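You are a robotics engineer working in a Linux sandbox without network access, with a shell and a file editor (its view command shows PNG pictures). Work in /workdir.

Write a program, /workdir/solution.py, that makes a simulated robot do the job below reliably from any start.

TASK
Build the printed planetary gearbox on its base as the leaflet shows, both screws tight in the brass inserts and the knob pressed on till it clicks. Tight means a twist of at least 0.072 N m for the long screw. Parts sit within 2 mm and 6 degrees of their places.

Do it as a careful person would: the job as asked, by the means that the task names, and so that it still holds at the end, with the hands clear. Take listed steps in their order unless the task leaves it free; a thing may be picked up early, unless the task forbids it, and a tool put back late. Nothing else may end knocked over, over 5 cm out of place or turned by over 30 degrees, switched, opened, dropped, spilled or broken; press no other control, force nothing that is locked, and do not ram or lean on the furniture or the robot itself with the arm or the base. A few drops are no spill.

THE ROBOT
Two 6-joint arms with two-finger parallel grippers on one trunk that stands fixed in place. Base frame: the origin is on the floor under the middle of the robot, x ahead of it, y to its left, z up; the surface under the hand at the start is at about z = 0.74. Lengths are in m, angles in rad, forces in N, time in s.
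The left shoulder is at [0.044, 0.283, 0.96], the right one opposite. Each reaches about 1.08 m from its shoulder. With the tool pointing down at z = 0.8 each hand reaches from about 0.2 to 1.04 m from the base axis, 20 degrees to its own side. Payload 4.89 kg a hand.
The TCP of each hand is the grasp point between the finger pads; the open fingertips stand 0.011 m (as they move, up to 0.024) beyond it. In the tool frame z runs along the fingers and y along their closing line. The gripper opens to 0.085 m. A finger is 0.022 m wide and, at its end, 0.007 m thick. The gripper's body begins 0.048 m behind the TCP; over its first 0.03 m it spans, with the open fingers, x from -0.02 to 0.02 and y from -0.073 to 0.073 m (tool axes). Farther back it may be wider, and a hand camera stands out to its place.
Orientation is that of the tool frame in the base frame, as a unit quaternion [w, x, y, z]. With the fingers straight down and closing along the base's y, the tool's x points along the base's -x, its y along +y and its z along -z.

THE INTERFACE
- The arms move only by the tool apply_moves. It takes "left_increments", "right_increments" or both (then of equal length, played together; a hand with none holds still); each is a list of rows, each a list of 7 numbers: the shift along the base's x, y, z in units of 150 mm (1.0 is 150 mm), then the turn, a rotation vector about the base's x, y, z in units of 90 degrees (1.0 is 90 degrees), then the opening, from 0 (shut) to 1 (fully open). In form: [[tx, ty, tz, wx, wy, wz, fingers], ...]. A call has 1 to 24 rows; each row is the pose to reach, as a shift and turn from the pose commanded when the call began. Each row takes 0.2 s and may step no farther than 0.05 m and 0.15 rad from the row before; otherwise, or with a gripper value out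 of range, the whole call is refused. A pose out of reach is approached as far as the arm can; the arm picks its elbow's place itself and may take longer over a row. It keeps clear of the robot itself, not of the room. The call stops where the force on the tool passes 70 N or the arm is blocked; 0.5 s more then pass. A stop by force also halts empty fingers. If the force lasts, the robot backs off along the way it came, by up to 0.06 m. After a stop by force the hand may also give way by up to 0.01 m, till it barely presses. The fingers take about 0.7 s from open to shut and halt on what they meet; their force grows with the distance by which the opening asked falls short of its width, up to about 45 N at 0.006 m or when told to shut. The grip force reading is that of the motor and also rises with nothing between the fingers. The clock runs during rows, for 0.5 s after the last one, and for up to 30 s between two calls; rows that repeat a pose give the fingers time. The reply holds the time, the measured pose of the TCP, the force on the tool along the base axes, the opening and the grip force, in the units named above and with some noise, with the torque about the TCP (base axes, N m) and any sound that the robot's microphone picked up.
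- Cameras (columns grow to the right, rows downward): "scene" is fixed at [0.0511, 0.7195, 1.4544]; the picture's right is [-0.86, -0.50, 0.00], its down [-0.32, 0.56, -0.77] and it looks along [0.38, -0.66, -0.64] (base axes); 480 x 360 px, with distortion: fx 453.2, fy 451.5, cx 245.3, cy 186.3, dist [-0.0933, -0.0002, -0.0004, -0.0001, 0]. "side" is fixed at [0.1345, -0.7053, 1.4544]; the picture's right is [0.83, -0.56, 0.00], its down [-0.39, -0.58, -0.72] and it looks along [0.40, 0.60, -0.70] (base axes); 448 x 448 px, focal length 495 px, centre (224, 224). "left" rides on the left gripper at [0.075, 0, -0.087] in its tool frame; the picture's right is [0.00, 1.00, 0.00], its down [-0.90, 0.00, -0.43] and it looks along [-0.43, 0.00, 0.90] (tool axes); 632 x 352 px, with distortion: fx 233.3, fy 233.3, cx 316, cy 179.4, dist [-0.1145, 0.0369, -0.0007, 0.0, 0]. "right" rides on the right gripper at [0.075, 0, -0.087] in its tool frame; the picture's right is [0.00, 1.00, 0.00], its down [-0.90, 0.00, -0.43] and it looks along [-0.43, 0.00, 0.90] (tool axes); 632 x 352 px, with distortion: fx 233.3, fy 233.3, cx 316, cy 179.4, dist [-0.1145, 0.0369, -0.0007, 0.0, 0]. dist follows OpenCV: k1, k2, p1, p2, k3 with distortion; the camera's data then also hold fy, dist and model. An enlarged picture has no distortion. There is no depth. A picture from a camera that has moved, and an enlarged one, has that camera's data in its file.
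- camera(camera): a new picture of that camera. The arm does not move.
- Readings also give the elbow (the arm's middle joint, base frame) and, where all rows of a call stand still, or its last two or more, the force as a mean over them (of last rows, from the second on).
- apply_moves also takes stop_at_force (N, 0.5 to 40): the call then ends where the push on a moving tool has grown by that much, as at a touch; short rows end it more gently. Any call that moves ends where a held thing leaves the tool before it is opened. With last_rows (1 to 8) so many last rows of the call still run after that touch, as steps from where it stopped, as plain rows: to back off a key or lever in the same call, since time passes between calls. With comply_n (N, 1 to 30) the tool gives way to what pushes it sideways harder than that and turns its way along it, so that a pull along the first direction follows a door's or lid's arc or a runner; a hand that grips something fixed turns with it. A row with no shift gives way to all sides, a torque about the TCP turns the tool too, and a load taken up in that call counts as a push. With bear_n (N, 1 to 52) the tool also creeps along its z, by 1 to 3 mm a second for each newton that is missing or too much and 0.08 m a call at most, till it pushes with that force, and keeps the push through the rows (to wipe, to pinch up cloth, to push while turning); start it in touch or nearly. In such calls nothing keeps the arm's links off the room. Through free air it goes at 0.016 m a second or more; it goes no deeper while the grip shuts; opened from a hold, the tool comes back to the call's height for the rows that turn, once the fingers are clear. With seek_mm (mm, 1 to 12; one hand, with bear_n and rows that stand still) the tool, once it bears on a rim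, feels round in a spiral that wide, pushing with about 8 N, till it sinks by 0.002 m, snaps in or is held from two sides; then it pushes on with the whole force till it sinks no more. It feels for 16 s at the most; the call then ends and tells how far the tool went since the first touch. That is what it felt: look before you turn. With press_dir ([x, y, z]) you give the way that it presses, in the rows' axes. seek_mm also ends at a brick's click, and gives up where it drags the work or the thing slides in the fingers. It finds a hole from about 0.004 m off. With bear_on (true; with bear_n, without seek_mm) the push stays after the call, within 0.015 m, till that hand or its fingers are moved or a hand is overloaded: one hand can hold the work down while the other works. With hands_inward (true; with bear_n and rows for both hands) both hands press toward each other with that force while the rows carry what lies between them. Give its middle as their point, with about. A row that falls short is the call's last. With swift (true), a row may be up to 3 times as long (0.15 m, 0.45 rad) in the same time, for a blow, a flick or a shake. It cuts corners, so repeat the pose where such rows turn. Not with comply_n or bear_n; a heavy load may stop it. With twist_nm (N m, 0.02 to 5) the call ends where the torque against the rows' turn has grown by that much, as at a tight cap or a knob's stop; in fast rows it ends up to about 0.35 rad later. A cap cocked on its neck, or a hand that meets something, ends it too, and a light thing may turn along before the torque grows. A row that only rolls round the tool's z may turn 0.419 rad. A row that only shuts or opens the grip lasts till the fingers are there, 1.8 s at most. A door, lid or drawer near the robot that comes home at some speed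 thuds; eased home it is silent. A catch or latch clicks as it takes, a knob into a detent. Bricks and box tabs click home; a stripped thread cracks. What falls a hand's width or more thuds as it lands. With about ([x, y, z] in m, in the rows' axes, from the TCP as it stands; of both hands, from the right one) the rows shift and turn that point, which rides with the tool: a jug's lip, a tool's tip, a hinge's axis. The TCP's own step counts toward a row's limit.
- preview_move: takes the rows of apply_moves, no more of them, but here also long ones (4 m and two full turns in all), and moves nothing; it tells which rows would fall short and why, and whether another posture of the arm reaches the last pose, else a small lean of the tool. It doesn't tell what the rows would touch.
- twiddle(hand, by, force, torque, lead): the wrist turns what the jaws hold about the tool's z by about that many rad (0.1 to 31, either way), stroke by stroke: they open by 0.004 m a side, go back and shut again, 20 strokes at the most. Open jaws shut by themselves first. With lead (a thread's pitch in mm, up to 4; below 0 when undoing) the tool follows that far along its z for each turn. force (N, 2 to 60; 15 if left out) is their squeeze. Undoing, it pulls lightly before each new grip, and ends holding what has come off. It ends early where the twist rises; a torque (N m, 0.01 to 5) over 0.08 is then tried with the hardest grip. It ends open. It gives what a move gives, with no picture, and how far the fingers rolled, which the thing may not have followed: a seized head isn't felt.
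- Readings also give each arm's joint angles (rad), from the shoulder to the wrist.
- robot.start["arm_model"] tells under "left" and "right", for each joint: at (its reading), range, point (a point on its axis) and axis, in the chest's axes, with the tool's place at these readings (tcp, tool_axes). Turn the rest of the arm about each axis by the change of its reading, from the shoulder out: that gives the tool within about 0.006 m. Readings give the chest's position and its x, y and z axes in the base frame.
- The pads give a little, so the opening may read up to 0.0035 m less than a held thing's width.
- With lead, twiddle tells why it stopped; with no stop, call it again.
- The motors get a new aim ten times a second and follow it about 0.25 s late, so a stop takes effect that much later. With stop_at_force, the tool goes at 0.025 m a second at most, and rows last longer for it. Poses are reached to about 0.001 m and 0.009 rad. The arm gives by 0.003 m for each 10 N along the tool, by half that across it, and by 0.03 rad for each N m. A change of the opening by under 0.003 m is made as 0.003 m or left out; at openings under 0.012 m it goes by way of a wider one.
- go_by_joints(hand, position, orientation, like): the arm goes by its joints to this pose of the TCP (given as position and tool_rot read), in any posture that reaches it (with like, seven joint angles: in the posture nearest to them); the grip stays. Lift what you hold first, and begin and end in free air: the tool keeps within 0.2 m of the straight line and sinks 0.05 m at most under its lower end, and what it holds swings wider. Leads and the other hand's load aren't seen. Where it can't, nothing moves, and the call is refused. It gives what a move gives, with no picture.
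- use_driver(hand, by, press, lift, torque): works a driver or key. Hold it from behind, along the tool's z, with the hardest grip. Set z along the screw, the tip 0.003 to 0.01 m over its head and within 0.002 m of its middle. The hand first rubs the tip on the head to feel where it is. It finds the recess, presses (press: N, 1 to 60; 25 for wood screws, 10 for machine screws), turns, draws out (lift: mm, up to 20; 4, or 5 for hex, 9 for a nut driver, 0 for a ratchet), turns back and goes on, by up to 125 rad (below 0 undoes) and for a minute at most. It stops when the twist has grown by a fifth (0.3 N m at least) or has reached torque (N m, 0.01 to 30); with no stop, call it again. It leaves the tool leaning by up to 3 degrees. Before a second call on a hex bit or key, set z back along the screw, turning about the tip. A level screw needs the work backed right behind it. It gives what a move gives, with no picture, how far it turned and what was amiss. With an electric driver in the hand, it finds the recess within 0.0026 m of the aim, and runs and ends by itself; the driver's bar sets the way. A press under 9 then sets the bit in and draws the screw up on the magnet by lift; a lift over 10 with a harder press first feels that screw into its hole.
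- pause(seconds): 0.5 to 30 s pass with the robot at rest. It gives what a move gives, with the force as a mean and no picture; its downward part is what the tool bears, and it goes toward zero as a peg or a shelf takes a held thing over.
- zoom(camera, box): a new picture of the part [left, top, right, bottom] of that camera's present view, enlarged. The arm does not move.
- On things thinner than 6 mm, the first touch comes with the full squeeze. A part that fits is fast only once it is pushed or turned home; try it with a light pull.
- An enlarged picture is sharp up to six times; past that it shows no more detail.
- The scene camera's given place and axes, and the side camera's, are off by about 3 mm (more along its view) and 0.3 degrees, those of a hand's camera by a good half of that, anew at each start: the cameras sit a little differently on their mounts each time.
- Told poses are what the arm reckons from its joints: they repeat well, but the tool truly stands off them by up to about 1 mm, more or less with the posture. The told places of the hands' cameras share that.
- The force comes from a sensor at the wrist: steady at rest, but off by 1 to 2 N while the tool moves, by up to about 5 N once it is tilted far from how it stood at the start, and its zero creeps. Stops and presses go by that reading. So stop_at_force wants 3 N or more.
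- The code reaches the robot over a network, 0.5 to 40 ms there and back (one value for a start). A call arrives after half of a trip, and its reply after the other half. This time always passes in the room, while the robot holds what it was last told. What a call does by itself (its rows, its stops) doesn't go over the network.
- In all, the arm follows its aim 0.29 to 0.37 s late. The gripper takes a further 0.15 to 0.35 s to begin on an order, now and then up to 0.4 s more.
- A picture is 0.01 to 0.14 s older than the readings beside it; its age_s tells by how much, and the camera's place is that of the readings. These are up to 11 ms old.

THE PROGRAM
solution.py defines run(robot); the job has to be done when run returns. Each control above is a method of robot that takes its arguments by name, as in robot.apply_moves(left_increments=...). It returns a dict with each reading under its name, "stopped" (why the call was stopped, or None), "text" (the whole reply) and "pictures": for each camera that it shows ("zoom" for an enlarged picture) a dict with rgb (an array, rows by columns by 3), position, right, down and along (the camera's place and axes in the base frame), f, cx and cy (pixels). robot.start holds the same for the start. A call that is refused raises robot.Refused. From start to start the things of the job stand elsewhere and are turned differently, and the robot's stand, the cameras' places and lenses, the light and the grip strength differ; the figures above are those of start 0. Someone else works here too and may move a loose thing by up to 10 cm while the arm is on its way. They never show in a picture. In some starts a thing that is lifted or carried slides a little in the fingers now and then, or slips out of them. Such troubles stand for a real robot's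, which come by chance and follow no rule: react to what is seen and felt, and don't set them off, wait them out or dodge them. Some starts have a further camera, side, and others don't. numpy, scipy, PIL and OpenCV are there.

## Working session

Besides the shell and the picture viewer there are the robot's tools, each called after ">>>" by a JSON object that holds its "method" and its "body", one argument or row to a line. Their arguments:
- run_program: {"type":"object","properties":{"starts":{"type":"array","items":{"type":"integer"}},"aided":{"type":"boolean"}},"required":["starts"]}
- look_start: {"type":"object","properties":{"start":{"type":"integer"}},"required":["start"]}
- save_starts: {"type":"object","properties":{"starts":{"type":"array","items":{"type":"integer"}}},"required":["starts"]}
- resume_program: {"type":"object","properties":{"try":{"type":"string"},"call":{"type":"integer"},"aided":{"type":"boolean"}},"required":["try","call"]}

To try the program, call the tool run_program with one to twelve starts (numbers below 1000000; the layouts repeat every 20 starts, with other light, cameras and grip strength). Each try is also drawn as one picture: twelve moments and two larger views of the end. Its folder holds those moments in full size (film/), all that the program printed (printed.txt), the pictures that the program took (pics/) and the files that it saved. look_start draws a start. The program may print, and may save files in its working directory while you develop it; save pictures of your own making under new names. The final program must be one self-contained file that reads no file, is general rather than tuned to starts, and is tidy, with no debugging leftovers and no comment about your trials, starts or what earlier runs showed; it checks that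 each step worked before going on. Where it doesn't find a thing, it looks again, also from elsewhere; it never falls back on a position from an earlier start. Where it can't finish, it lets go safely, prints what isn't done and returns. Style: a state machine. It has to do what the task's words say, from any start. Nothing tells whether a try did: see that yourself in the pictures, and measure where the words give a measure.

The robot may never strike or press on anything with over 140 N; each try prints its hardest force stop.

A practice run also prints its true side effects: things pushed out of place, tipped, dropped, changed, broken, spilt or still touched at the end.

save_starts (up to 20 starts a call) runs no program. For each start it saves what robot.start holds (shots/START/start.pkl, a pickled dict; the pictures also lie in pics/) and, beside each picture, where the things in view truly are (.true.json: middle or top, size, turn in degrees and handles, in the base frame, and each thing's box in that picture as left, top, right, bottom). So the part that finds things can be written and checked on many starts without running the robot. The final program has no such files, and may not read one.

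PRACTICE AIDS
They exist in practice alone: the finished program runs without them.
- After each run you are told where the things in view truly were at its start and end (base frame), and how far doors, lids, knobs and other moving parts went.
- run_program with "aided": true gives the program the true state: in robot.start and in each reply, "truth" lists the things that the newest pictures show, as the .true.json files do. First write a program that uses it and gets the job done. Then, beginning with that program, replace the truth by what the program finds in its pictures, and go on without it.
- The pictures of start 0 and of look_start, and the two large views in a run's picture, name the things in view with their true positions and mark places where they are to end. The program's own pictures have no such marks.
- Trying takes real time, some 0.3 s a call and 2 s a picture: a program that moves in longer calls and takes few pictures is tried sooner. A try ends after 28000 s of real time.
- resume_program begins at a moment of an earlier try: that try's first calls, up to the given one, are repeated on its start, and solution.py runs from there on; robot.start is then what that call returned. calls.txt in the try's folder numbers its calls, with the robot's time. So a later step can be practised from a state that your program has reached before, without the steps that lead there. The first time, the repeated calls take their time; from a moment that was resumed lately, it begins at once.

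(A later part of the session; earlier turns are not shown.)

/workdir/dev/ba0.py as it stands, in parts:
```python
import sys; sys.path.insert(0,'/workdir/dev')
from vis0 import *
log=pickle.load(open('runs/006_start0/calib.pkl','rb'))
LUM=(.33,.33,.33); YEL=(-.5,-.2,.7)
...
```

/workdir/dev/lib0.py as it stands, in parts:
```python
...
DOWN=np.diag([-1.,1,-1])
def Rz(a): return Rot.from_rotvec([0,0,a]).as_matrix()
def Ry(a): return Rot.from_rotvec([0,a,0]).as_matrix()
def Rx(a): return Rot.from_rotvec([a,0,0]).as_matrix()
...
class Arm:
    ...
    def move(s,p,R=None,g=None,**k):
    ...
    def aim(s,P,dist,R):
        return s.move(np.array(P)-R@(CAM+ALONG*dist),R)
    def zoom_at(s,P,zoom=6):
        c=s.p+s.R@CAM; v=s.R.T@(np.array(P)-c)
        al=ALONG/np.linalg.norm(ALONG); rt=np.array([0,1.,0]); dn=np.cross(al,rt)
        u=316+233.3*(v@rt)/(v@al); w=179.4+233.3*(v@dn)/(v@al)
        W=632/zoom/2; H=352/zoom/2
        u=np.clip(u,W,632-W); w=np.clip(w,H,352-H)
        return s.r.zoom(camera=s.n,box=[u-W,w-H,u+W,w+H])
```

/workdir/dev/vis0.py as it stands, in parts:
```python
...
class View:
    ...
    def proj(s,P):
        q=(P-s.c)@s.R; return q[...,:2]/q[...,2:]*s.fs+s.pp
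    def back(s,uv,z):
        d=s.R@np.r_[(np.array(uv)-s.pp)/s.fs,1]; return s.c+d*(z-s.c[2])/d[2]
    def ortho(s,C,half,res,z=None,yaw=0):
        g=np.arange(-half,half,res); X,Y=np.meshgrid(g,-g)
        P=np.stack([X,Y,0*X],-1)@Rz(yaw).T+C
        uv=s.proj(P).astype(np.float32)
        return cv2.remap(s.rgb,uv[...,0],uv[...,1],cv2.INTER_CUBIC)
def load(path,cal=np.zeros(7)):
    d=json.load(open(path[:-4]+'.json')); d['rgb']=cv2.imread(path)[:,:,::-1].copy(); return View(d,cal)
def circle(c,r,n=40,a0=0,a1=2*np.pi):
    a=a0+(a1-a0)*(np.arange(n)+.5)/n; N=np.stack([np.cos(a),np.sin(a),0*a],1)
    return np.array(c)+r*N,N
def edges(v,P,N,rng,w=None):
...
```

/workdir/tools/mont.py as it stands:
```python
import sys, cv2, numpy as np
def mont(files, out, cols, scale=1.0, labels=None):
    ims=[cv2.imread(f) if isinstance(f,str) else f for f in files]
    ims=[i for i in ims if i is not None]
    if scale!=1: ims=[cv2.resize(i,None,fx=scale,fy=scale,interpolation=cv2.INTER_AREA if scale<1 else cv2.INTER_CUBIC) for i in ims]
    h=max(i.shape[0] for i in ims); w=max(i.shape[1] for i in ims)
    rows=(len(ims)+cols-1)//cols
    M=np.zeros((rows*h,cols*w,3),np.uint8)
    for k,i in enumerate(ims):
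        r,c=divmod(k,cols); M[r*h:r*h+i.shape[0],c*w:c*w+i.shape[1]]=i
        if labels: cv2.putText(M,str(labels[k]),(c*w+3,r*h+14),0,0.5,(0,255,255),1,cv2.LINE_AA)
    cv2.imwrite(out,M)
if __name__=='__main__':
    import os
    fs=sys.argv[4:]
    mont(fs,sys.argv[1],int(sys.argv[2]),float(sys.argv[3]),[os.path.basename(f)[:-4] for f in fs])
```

View /workdir/v/m.png

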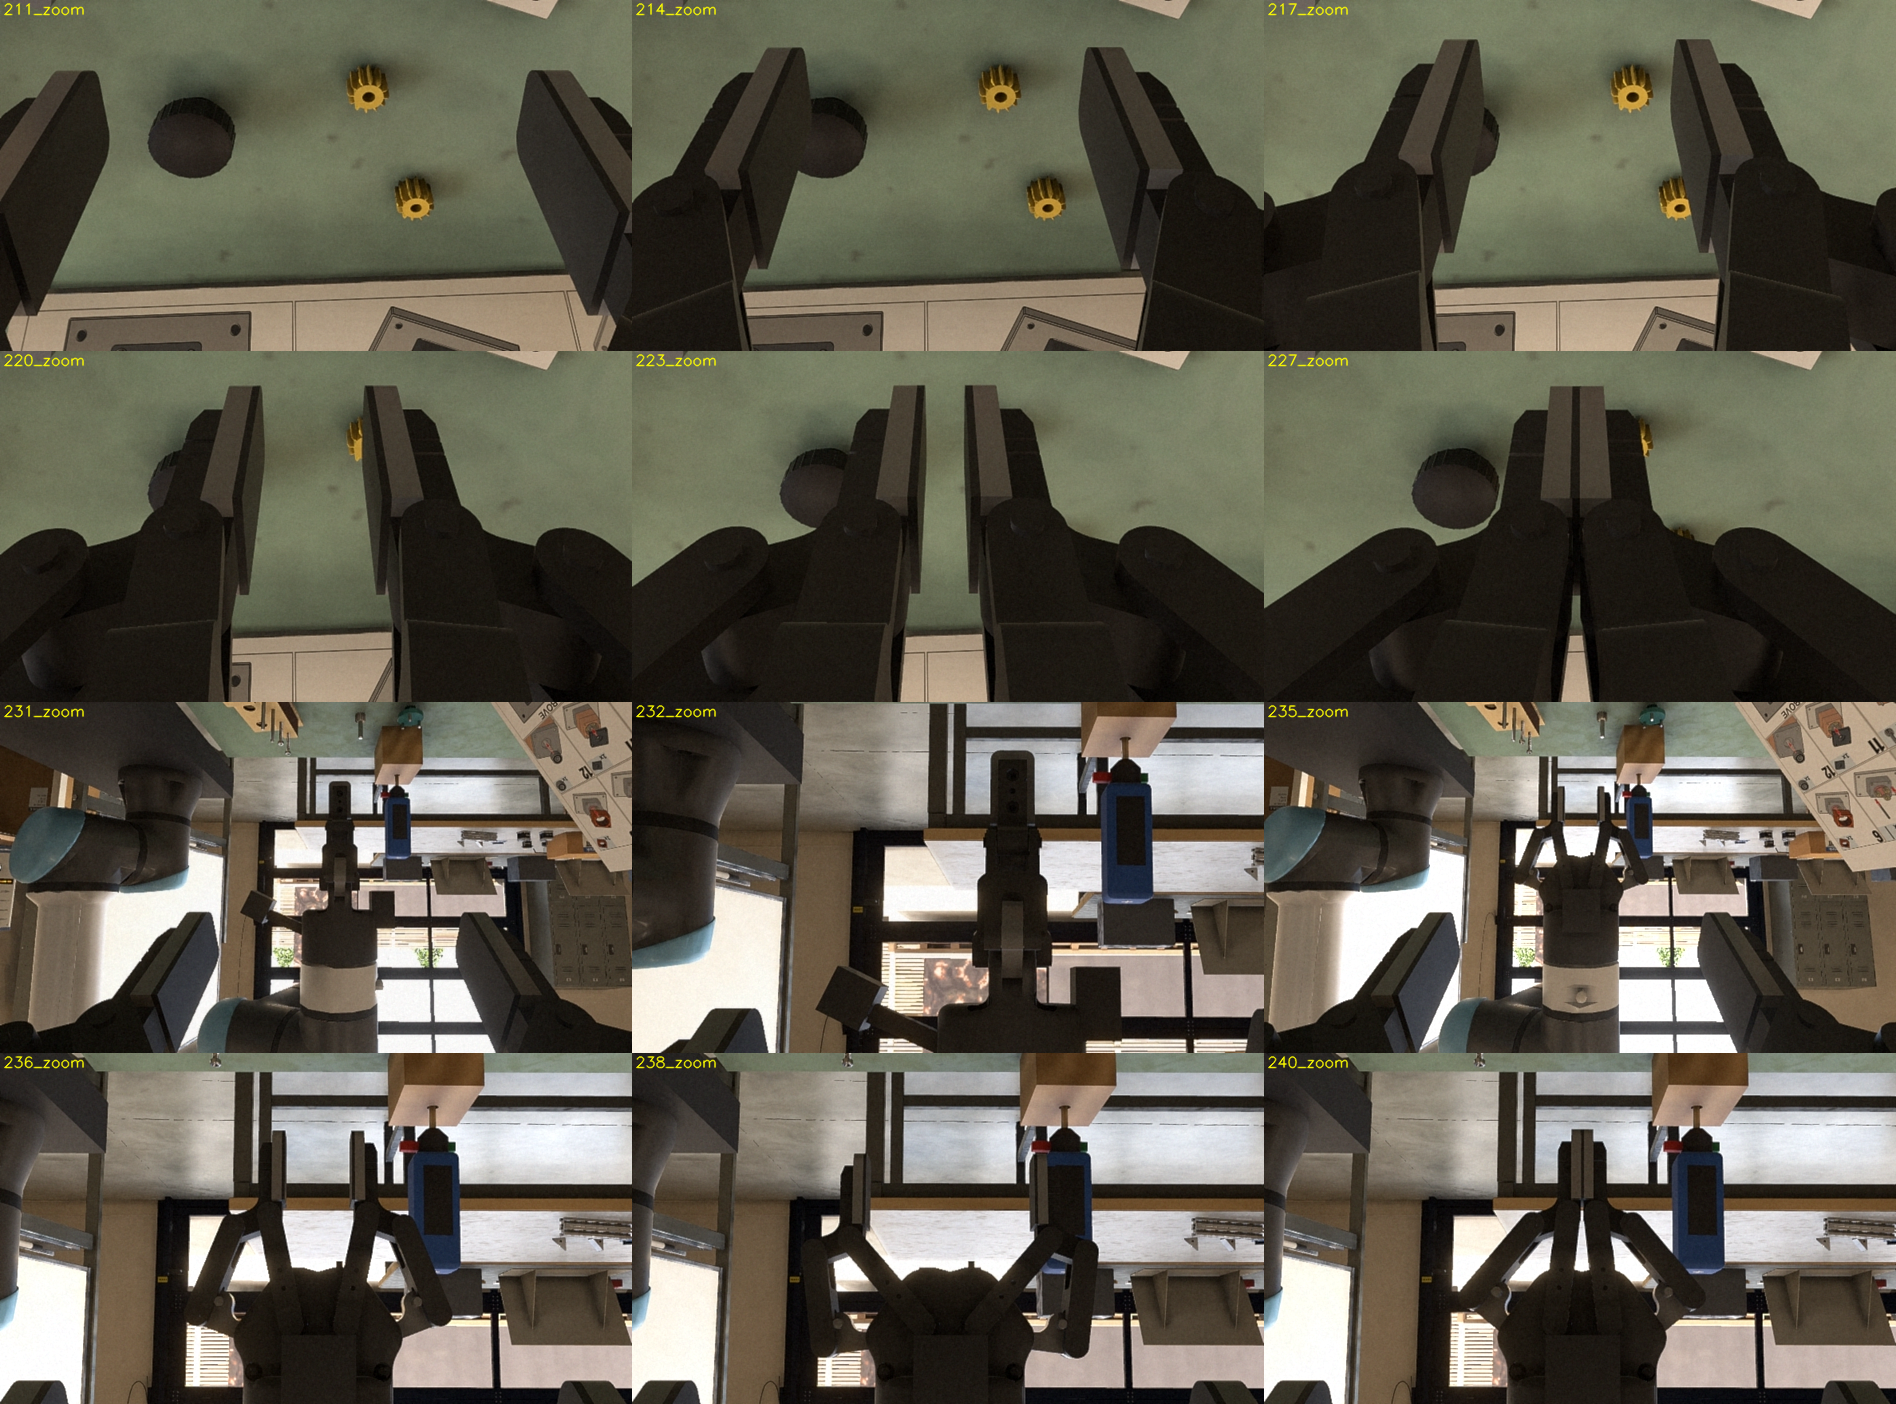

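```bash
cd /workdir; cat > dev/m1.py <<'E'
import sys; sys.path.insert(0,'/workdir/dev')
from vis0 import *
calR=np.array([0.5786,-1.5835,0.9884,-0.098,0.4701,2.6774,-0.245])*1e-3
P='runs/004_start0/pics/%03d_zoom.png'
def tri(obs):
    A=np.zeros((3,3)); b=np.zeros(3)
    for v,uv in obs:
        d=v.R@np.r_[(np.array(uv)-v.pp)/v.fs,1]; d/=np.linalg.norm(d); M=np.eye(3)-np.outer(d,d); A+=M; b+=M@v.c
    return np.linalg.solve(A,b)
def fitc(V,x,w=None,rngs=(8,4,2,2),arc=(0,2*np.pi)):
    x=np.array(x,float)
    for rng in rngs:
        Pp,N=circle(x[:3],x[3],60,*arc); M=[edges(v,Pp,N,rng,w) for v in V]
        def res(x):
            Pp,N=circle(x[:3],x[3],60,*arc); return np.concatenate([((v.proj(Pp)-e)*n).sum(1)*(s>3) for v,(e,n,s) in zip(V,M)])
        r=least_squares(res,x,loss='cauchy',f_scale=max(.3,rng/5),x_scale=1e-3); x=r.x
    return (x*1e3).round(2),round(float(np.median(abs(r.fun))),2)
if __name__=='__main__':
    log=pickle.load(open('runs/006_start0/calib.pkl','rb'))
    V=[View(l[4],calR) for l in log if l[0]=='right']
    LUM=(.33,.33,.33)
    print('pocket floor hole',fitc(V,[0.3959,-0.0025,0.7635,0.0044],LUM))
    print('rim',fitc(V,[0.3959,-0.0025,0.7697,0.0111],LUM))
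    s=lambda u,v,c,r:(u/0.96-632*c,v/0.96-351*r)
    a,b=load(P%47,calR),load(P%49,calR)
    c=tri([(a,s(1533,1469,2,4)),(b,s(321,1933,0,5))]); print('cover',c,fitc([a,b],[*c,0.0111],LUM))
    c=tri([(a,s(1670,1399,2,4)),(b,s(453,1890,0,5))]); print('cover hole',c,fitc([a,b],[*c,0.0026],LUM))
    c=tri([(a,s(1608,1605,2,4)),(b,s(382,2009,0,5))]); print('cover hole',c,fitc([a,b],[*c,0.0026],LUM))
    c=tri([(a,s(1394,1539,2,4)),(b,s(199,1975,0,5))]); print('cover hole',c,fitc([a,b],[*c,0.0026],LUM))
    a,b=load(P%53,calR),load(P%55,calR)
    c=tri([(a,s(924,1838,1,5)),(b,s(1531,1963,2,5))]); print('knob',c)
    a,b=load(P%41,calR),load(P%43,calR)
    c=tri([(a,s(296,1482,0,4)),(b,s(906,1595,1,4))]); print('brg',c,[fitc([a,b],[*c,r],w,(4,3,2,2)) for r,w in ((0.004,LUM),(0.006,-np.array(LUM)),(0.0095,LUM),(0.011,None))])
    a,b=load(P%35,calR),load(P%37,calR)
    for p,q in (((752,1135),(1372,1266)),((1066,1144),(1657,1270))):
        c=tri([(a,s(*p,1,3)),(b,s(*q,2,3))]); print('ring hole',c,fitc([a,b],[*c,0.0027],LUM))
    a,b=load(P%29,calR),load(P%31,calR)
    c=tri([(a,s(1513,812,2,2)),(b,s(301,1265,0,3))]); print('planet',c,fitc([a,b],[*c,0.0025],LUM))
    o=[a.ortho(c,0.012,0.00005)]
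    a,b=load(P%17,calR),load(P%19,calR)
    for p,q in (((850,458),(1471,547)),((985,493),(1579,560)),((887,593),(1501,598))):
        c=tri([(a,s(*p,1,1)),(b,s(*q,2,1))]); print('mc pin',c,fitc([a,b],[*c,0.0015],-np.array(LUM),(3,2,2)))
    a=load(P%23,calR); o.append(a.ortho(np.array([0.454,-0.2775,0.752]),0.012,0.00005))
    a=load(P%35,calR); o.append(a.ortho(np.array([0.454,0.1545,0.764]),0.030,0.000125,yaw=np.radians(43)))
    cv2.imwrite('v/o.png',np.hstack([i[:480,:480] for i in o])[:,:,::-1])
E
python3 dev/m1.py
```

```text
pocket floor hole (array([395.92,  -2.45, 765.59,   4.38]), 0.3)
rim (array([395.92,  -2.46, 769.55,  11.13]), 0.33)
cover [ 0.4125 -0.1659  0.7573] (array([ 412.39, -165.83,  757.51,   11.16]), 0.15)
cover hole [ 0.3978 -0.1375  0.7576] (array([ 397.82, -137.49,  757.54,    2.72]), 0.15)
cover hole [ 0.4407 -0.1512  0.7577] (array([ 440.73, -151.23,  757.56,    2.72]), 0.22)
cover hole [ 0.427  -0.1941  0.7577] (array([ 426.99, -194.17,  757.53,    2.73]), 0.13)
knob [ 0.5101 -0.1007  0.7589]
brg [0.358  0.1069 0.7596] [(array([357.77, 106.8 , 759.62,   3.97]), 0.09), (array([357.77, 106.8 , 759.65,   5.97]), 0.07), (array([357.77, 106.8 , 759.64,   9.38]), 0.09), (array([357.77, 106.8 , 759.59,  11.  ]), 0.18)]
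ring hole [0.4522 0.1235 0.7634] (array([452.09, 123.54, 763.47,   2.72]), 0.12)
ring hole [0.4544 0.1873 0.7632] (array([454.34, 187.22, 763.46,   2.72]), 0.12)
planet [ 0.492  -0.0282  0.7516] (array([492.02, -28.18, 751.61,   2.6 ]), 0.06)
mc pin [ 0.521  -0.2672  0.7705] (array([ 520.95, -267.37,  771.31,    1.55]), 0.12)
mc pin [ 0.5276 -0.2419  0.7701] (array([ 527.55, -242.11,  769.41,    1.57]), 0.1)
mc pin [ 0.5462 -0.2604  0.7699] (array([ 546.17, -260.55,  769.39,    1.58]), 0.07)
```

View /workdir/v/o.png

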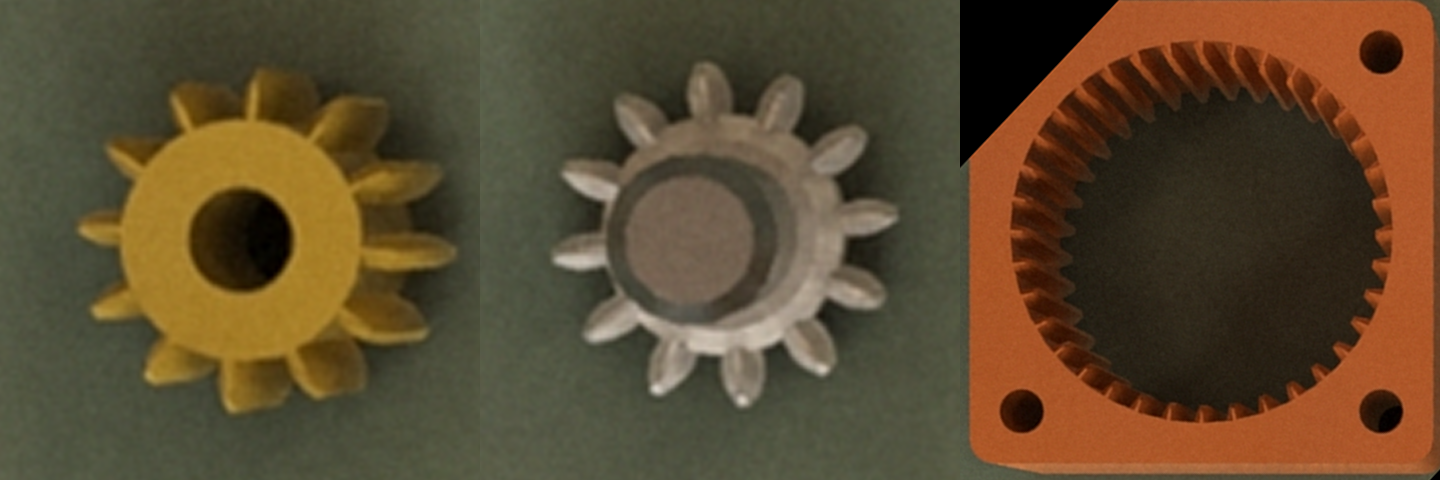

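```bash
cd /workdir; cat > dev/m2.py <<'E'
from m1 import *
P='runs/005_start0/pics/%03d_zoom.png'
s=lambda u,v,c,r:(u/0.96-632*c,v/0.96-351*r)
a,b=load(P%33,calR),load(P%36,calR)
for p,q in (((195,1546),(1411,1545)),((404,1510),(1620,1513))):
    c=tri([(a,s(*p,0,4)),(b,s(*q,2,4))]); print('screw',c)
print('rack top corner',tri([(a,s(122,1491,0,4)),(b,s(1334,1416,2,4))]))
a,b=load(P%22,calR),load(P%18,calR)
print('driver top',tri([(a,s(224,1176,0,3)),(b,s(1451,944,2,2))]))
a,b=load(P%17,calR),load(P%28,calR)
print('hole',tri([(a,s(840,801,1,2)),(b,s(1505,1176,2,3))]))
a=load(P%22,calR)
for z in (0.96,0.97): print([a.back(s(u,v,0,3),z) for u,v in ((168,1176),(287,1176),(224,1120),(224,1233))])
print([a.back(s(u,v,0,3),0.80) for u,v in ((166,1120),(343,1124),(342,1240),(166,1237))])
E
cd dev; sed -i 's#^P=.runs#P="/workdir/runs#; s#_zoom.png.$#_zoom.png"#' m2.py; cd ..; PYTHONPATH=dev python3 dev/m2.py
```

```text
Traceback (most recent call last):
  File "/workdir/dev/m2.py", line 1, in <module>
    from m1 import *
  File "/workdir/dev/m1.py", line 2, in <module>
    from vis0 import *
  File "/workdir/dev/vis0.py", line 1, in <module>
    import numpy as np, cv2, json, pickle
ModuleNotFoundError: No module named 'cv2'
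```

```bash
cd /workdir; echo $PYTHONPATH; python3 dev/m2.py
```

```text
screw [ 0.3372 -0.2728  0.8098]
screw [ 0.3315 -0.2384  0.8101]
rack top corner [ 0.3276 -0.2891  0.7754]
driver top [ 0.5266 -0.3673  0.9654]
hole [ 0.5278 -0.3677  0.809 ]
[array([ 0.5264, -0.3885,  0.96  ]), array([ 0.5268, -0.3448,  0.96  ]), array([ 0.506 , -0.3678,  0.96  ]), array([ 0.5476, -0.3681,  0.96  ])]
[array([ 0.5265, -0.3865,  0.97  ]), array([ 0.5268, -0.3446,  0.97  ]), array([ 0.5069, -0.3666,  0.97  ]), array([ 0.5467, -0.3669,  0.97  ])]
[array([ 0.4913, -0.4221,  0.8   ]), array([ 0.4946, -0.3136,  0.8   ]), array([ 0.5658, -0.3147,  0.8   ]), array([ 0.5631, -0.4227,  0.8   ])]
```

```bash
cd /workdir; cat >> dev/lib0.py <<'E'
def tip(w): return 0.011+np.sqrt(0.0575**2-(w/2-0.0055)**2)-0.044
def hold(A,g,n=2):
    r=A.r.apply_moves(**{A.n+'_increments':[[0,0,0,0,0,0,g]]*n}); A.g=g; return r
E
cat > solution.py <<'E'
import sys; sys.path.insert(0,'/workdir/dev')
from lib0 import *
def run(robot):
    L=Arm(robot,'left'); R=Arm(robot,'right')
    L.move([0.45,0.3,1.08],DOWN); R.move([0.45,-0.3,1.1],DOWN)
    L.move([0.40,0.3,1.05],Rz(-1.57)@DOWN)
    S=np.array([0.40,-0.08,1.0])
    L.aim(S+[0,0,-0.03],0.25,Rz(-1.57)@Ry(-1.13)@DOWN)
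    R.move([0.42,-0.15,1.05],DOWN)
    parts=[('oc',0.256,-0.0884,0.7555,0.040,0),('mc',0.5316,-0.2566,0.7535,0.040,1.57),('sun',0.454,-0.2775,0.768,0.008,0),('planet',0.492,-0.0282,0.745,0.017,0),
       ('dowel',0.321,-0.1702,0.812,0.005,1.57),('screw',0.3315,-0.2384,0.80,0.009,1.57),('knob',0.5101,-0.1007,0.751,0.032,1.57),('cover',0.4124,-0.1658,0.7505,0.058,np.radians(-17.7)),('ring',0.4532,0.1554,0.752,0.058,np.radians(43))]
    for n,x,y,zt,w,yaw in parts:
        if n=='ring': break
        RR=Rz(yaw)@DOWN; z=zt+tip(w); g=min(1,(w+0.016)/0.085)
        R.move([x,y,0.9],RR,g=g); R.move([x,y,z+0.02]); R.move([x,y,z])
        r=hold(R,0); print(n,r['right_width'],r['right_finger_force'],r['right_force'],r['right_position'])
        R.move([x,y,z+0.04]); r=R.move([x,y,0.92]); print('  ',r['right_width'],r['right_finger_force'],r['right_force'])
        R.zoom_at(R.p+[0,0,-0.025],4)
        R.move(S,Rz(1.57)@DOWN)
        L.zoom_at(S+[0,0,-0.04 if n not in('dowel','screw') else -0.06],5 if n not in('dowel','screw') else 3.5)
        R.move(S,Rx(0.8)@Rz(1.57)@DOWN)
        L.zoom_at(S+[0,0.025,-0.025],5)
        R.move(S,Rz(1.57)@DOWN)
        R.move([x,y,0.92],RR); R.move([x,y,z+0.04]); r=R.move([x,y,z],stop_at_force=5); print('   put',r['right_position'][2]-z)
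        hold(R,g); R.move([x,y,0.9])
E
```

```text
(no output)
```

>>> {"method": "run_program", "body": {
  "starts": [0]
}}

```text
start 0: the program ran to its end; ended at 198 s after 141 calls; force stops 0; side effects: none; picture: runs/008_start0/film.png
truly, at the start (base frame, m): gearbox base middle [0.396, -0.002, 0.755], turned -109.0 degrees; planet gear middle [0.419, 0.369, 0.746], turned -156.0 degrees; planet gear middle [0.328, 0.325, 0.746], turned -124.0 degrees; planet gear middle [0.216, 0.142, 0.746], turned -154.0 degrees; planet gear middle [0.554, -0.005, 0.746], turned -128.0 degrees; planet gear middle [0.492, -0.028, 0.746], turned -65.0 degrees; planet gear middle [0.237, -0.007, 0.746], turned 8.0 degrees; ball bearing middle [0.302, 0.107, 0.756], turned -90.0 degrees; ball bearing middle [0.358, 0.107, 0.756], turned -90.0 degrees; output carrier middle [0.256, -0.088, 0.757], turned 56.0 degrees; middle carrier middle [0.532, -0.257, 0.756], turned -15.0 degrees; sun gear middle [0.454, -0.277, 0.761], turned -143.0 degrees; dowel pin middle [0.321, -0.17, 0.785], turned -81.0 degrees; dowel pin middle [0.326, -0.204, 0.785], turned -81.0 degrees; ring gear middle [0.454, 0.155, 0.752], turned 43.0 degrees; ring gear middle [0.516, 0.252, 0.752], turned -31.0 degrees
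truly, at the end (base frame, m): gearbox base middle [0.396, -0.002, 0.755], turned -109.0 degrees; planet gear middle [0.419, 0.369, 0.746], turned -156.0 degrees; planet gear middle [0.328, 0.325, 0.746], turned -124.0 degrees; planet gear middle [0.216, 0.142, 0.746], turned -154.0 degrees; planet gear middle [0.554, -0.005, 0.746], turned -128.0 degrees; planet gear middle [0.492, -0.028, 0.746], turned -65.0 degrees; planet gear middle [0.237, -0.007, 0.746], turned 8.0 degrees; ball bearing middle [0.302, 0.107, 0.756], turned -90.0 degrees; ball bearing middle [0.358, 0.107, 0.756], turned -90.0 degrees; output carrier middle [0.256, -0.088, 0.757], turned 56.0 degrees; middle carrier middle [0.547, -0.251, 0.756], turned -11.0 degrees; sun gear middle [0.454, -0.278, 0.761], turned -143.0 degrees; dowel pin middle [0.321, -0.169, 0.785], turned -81.0 degrees; dowel pin middle [0.327, -0.204, 0.785], turned -81.0 degrees; ring gear middle [0.454, 0.155, 0.752], turned 43.0 degrees; ring gear middle [0.516, 0.252, 0.752], turned -31.0 degrees
oc 0.0392 44.2 [0.6, -0.6, 1.0] [0.256, -0.0887, 0.7781]
   0.0392 44.6 [1.4, -0.7, -0.3]
STOPPED stopped in row 1 (right hand): the force on the tool changed by as much as was asked; the commanded pose now lies on the row's line, as far along as the tool got
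   put -4.17109729741183e-05
mc 0.0396 44.5 [1.0, 1.4, 5.1] [0.5313, -0.2559, 0.7767]
   0.0396 44.8 [0.9, -1.1, -0.4]
STOPPED stopped in row 1 (right hand): the force on the tool changed by as much as was asked; the commanded pose now lies on the row's line, as far along as the tool got
short [ 0.5316 -0.2566  0.7761] [-0.0004  0.0007  0.0184]
   put 0.018358289027025854
sun 0.0076 45.6 [0.2, -0.4, 1.3] [0.4546, -0.2775, 0.7932]
   0.0076 45.0 [0.1, 0.3, 0.2]
   put 0.0009195685472003223
planet 0.0172 45.0 [0.4, 0.1, 1.5] [0.4923, -0.0286, 0.7698]
   0.0172 44.6 [0.4, -0.3, -0.3]
   put 0.0005783142009919695
dowel 0.0048 42.4 [0.7, -0.2, 0.5] [0.3214, -0.171, 0.8367]
   0.0048 42.0 [0.5, -0.1, -0.2]
   put 0.0009783142009919255
screw 0.0088 44.7 [1.1, 0.2, 0.3] [0.3317, -0.2387, 0.825]
   0.0088 45.4 [0.5, -0.7, -0.9]
   put 0.00040869630978956906
knob 0.0336 44.7 [0.0, -0.5, 0.9] [0.5103, -0.1012, 0.7749]
   0.0336 44.9 [0.6, -0.4, -0.2]
STOPPED stopped in row 1 (right hand): the force on the tool changed by as much as was asked; the commanded pose now lies on the row's line, as far along as the tool got
   put 0.001866823899589698
cover 0.058 44.4 [-0.1, -1.1, 0.9] [0.4128, -0.1666, 0.7723]
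   0.058 44.3 [0.6, -0.3, -0.7]
STOPPED stopped in row 6 (right hand): the held thing left the tool; the commanded pose is now the measured one
short [ 0.4  -0.08  1.  ] [ 0.0011 -0.0002  0.0029]
STOPPED stopped in row 1 (right hand): the force on the tool changed by as much as was asked; the commanded pose now lies on the row's line, as far along as the tool got
short [ 0.4124 -0.1658  0.77  ] [-0.0003 -0.0005  0.0037]
   put 0.003721432946392378
```

```bash
cd /workdir; P=runs/008_start0/pics; python3 tools/mont.py v/m.png 3 1 $(ls $P/*_zoom.png | head -12);  python3 tools/mont.py v/m2.png 3 1 $(ls $P/*_zoom.png | tail -12)
```

```text
(no output)
```

View /workdir/v/m.png

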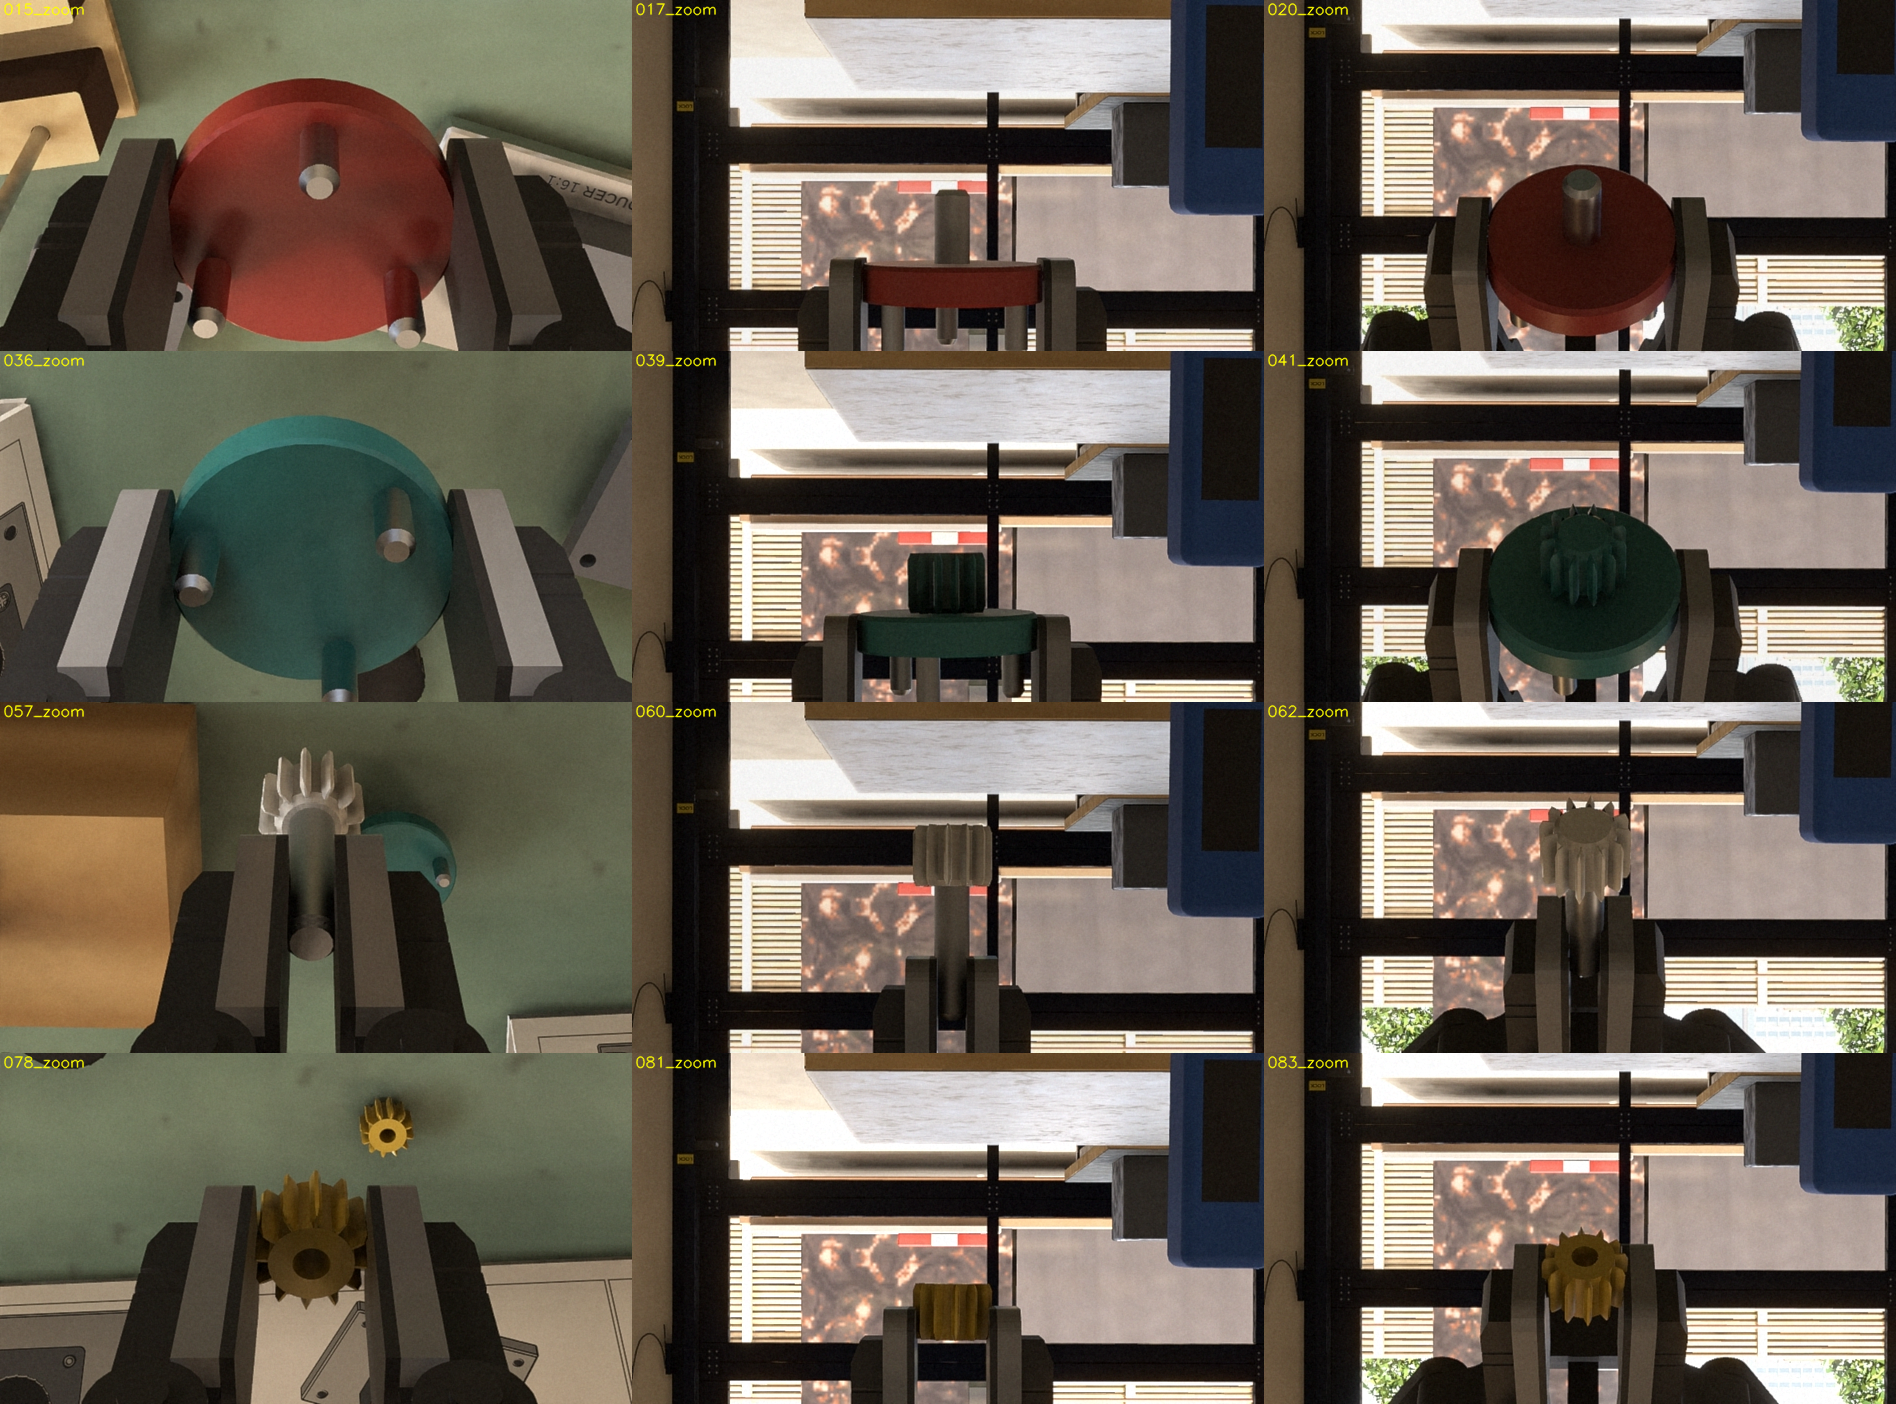

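View /workdir/v/m2.png

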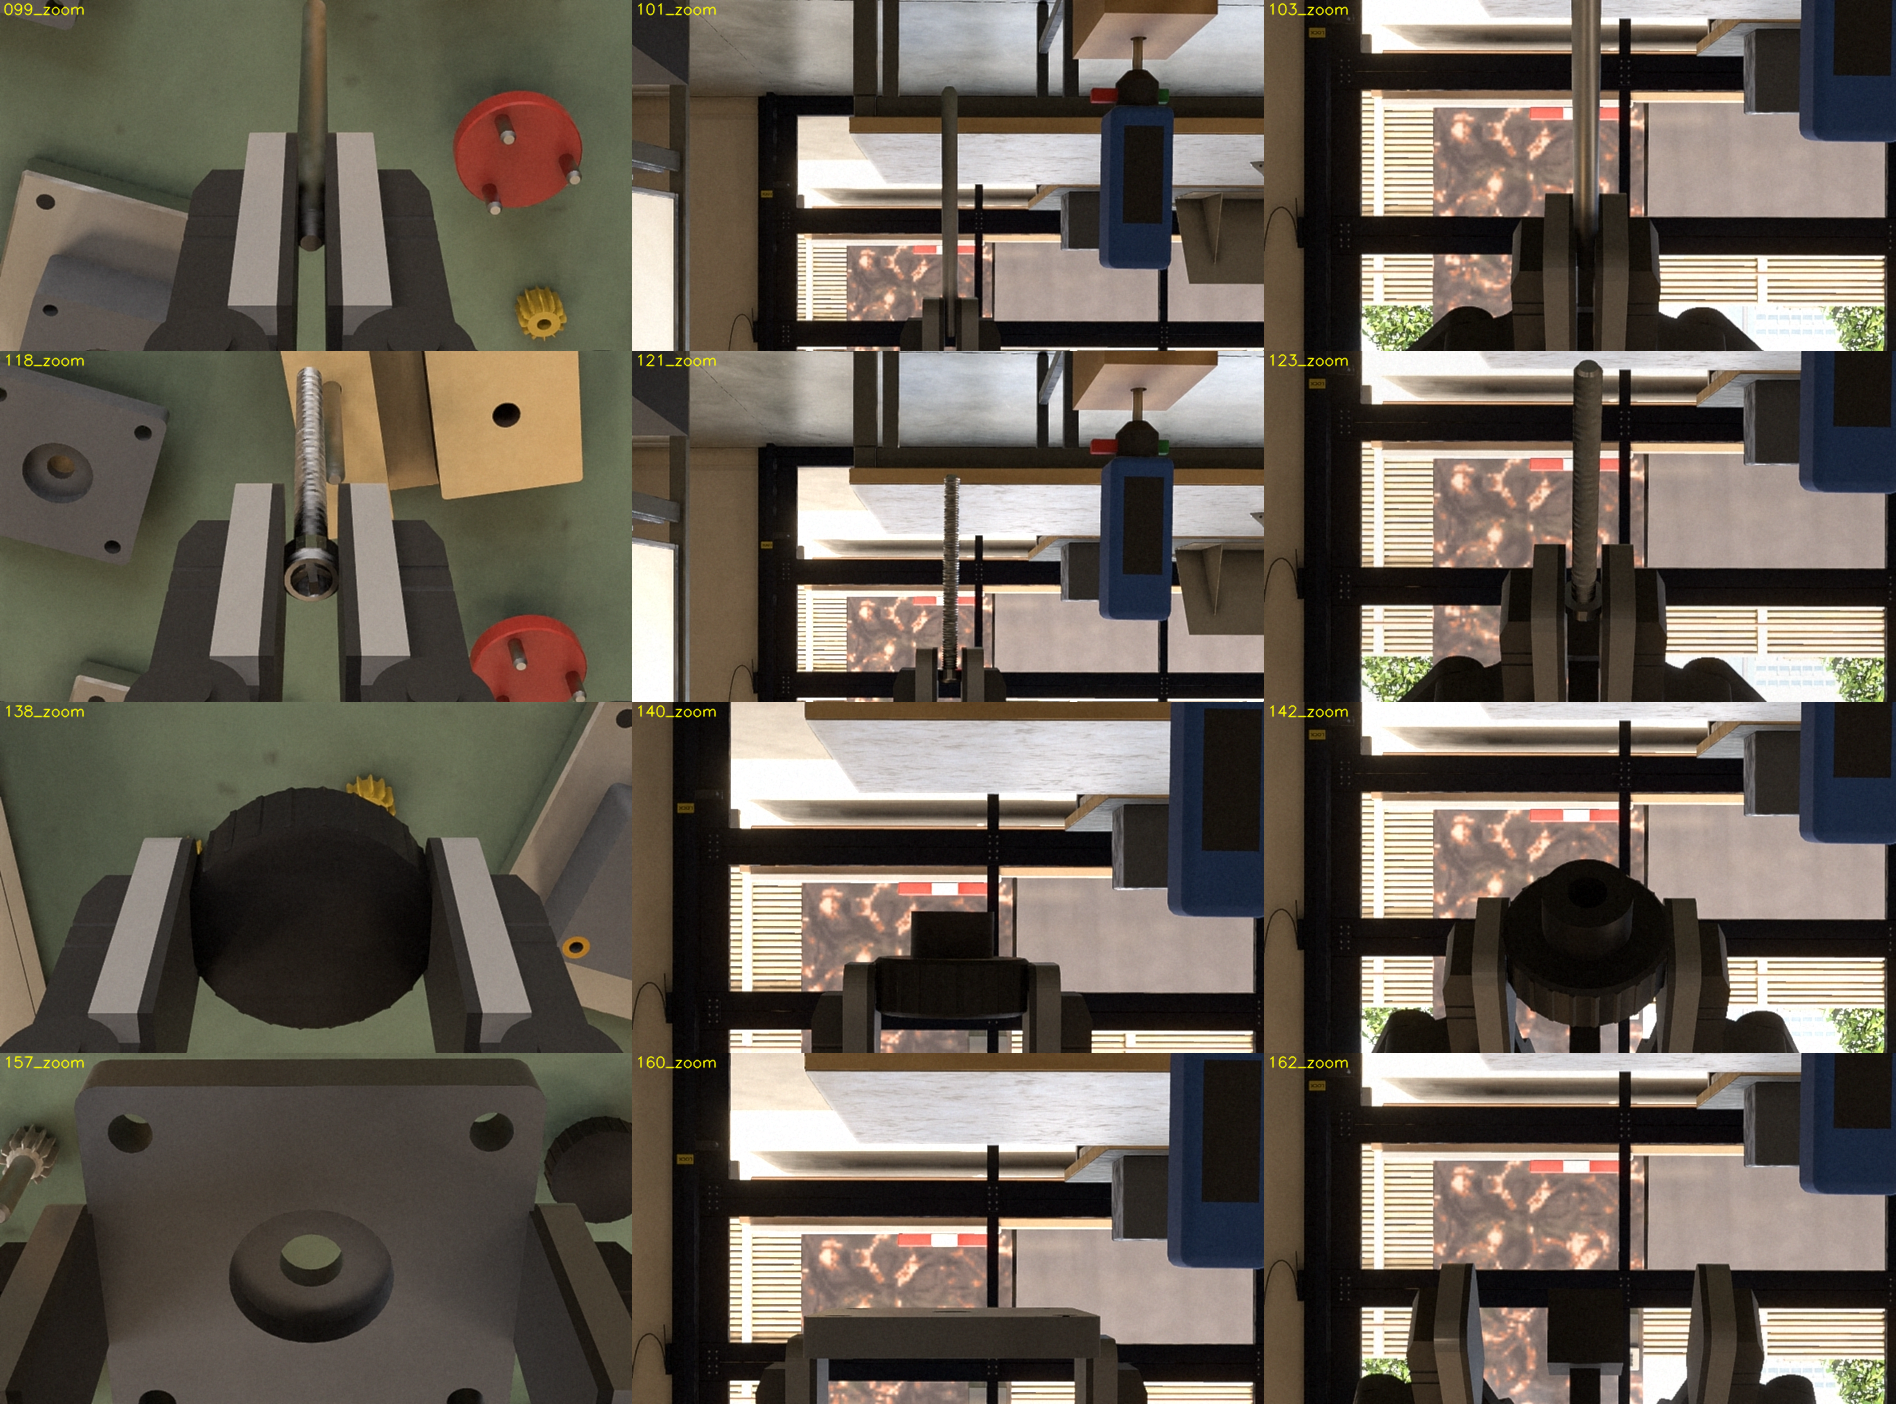

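```bash
cd /workdir
cat > solution.py <<'E'
import sys; sys.path.insert(0,'/workdir/dev')
from lib0 import *
def run(robot):
    L=Arm(robot,'left'); R=Arm(robot,'right')
    L.move([L.p[0],L.p[1],1.12],DOWN); L.move([0.35,0.68,1.15],DOWN)
    R.move([R.p[0],R.p[1],1.12],DOWN)
    for x,ys in ((0.575,(-0.5,-0.25,0.0,0.25)),(0.335,(0.25,0.0,-0.25,-0.5))):
        for y in ys:
            R.move([x,y,1.12],DOWN)
            robot.zoom(camera='right',box=[122,0,510,216])
E
```

```text
(no output)
```

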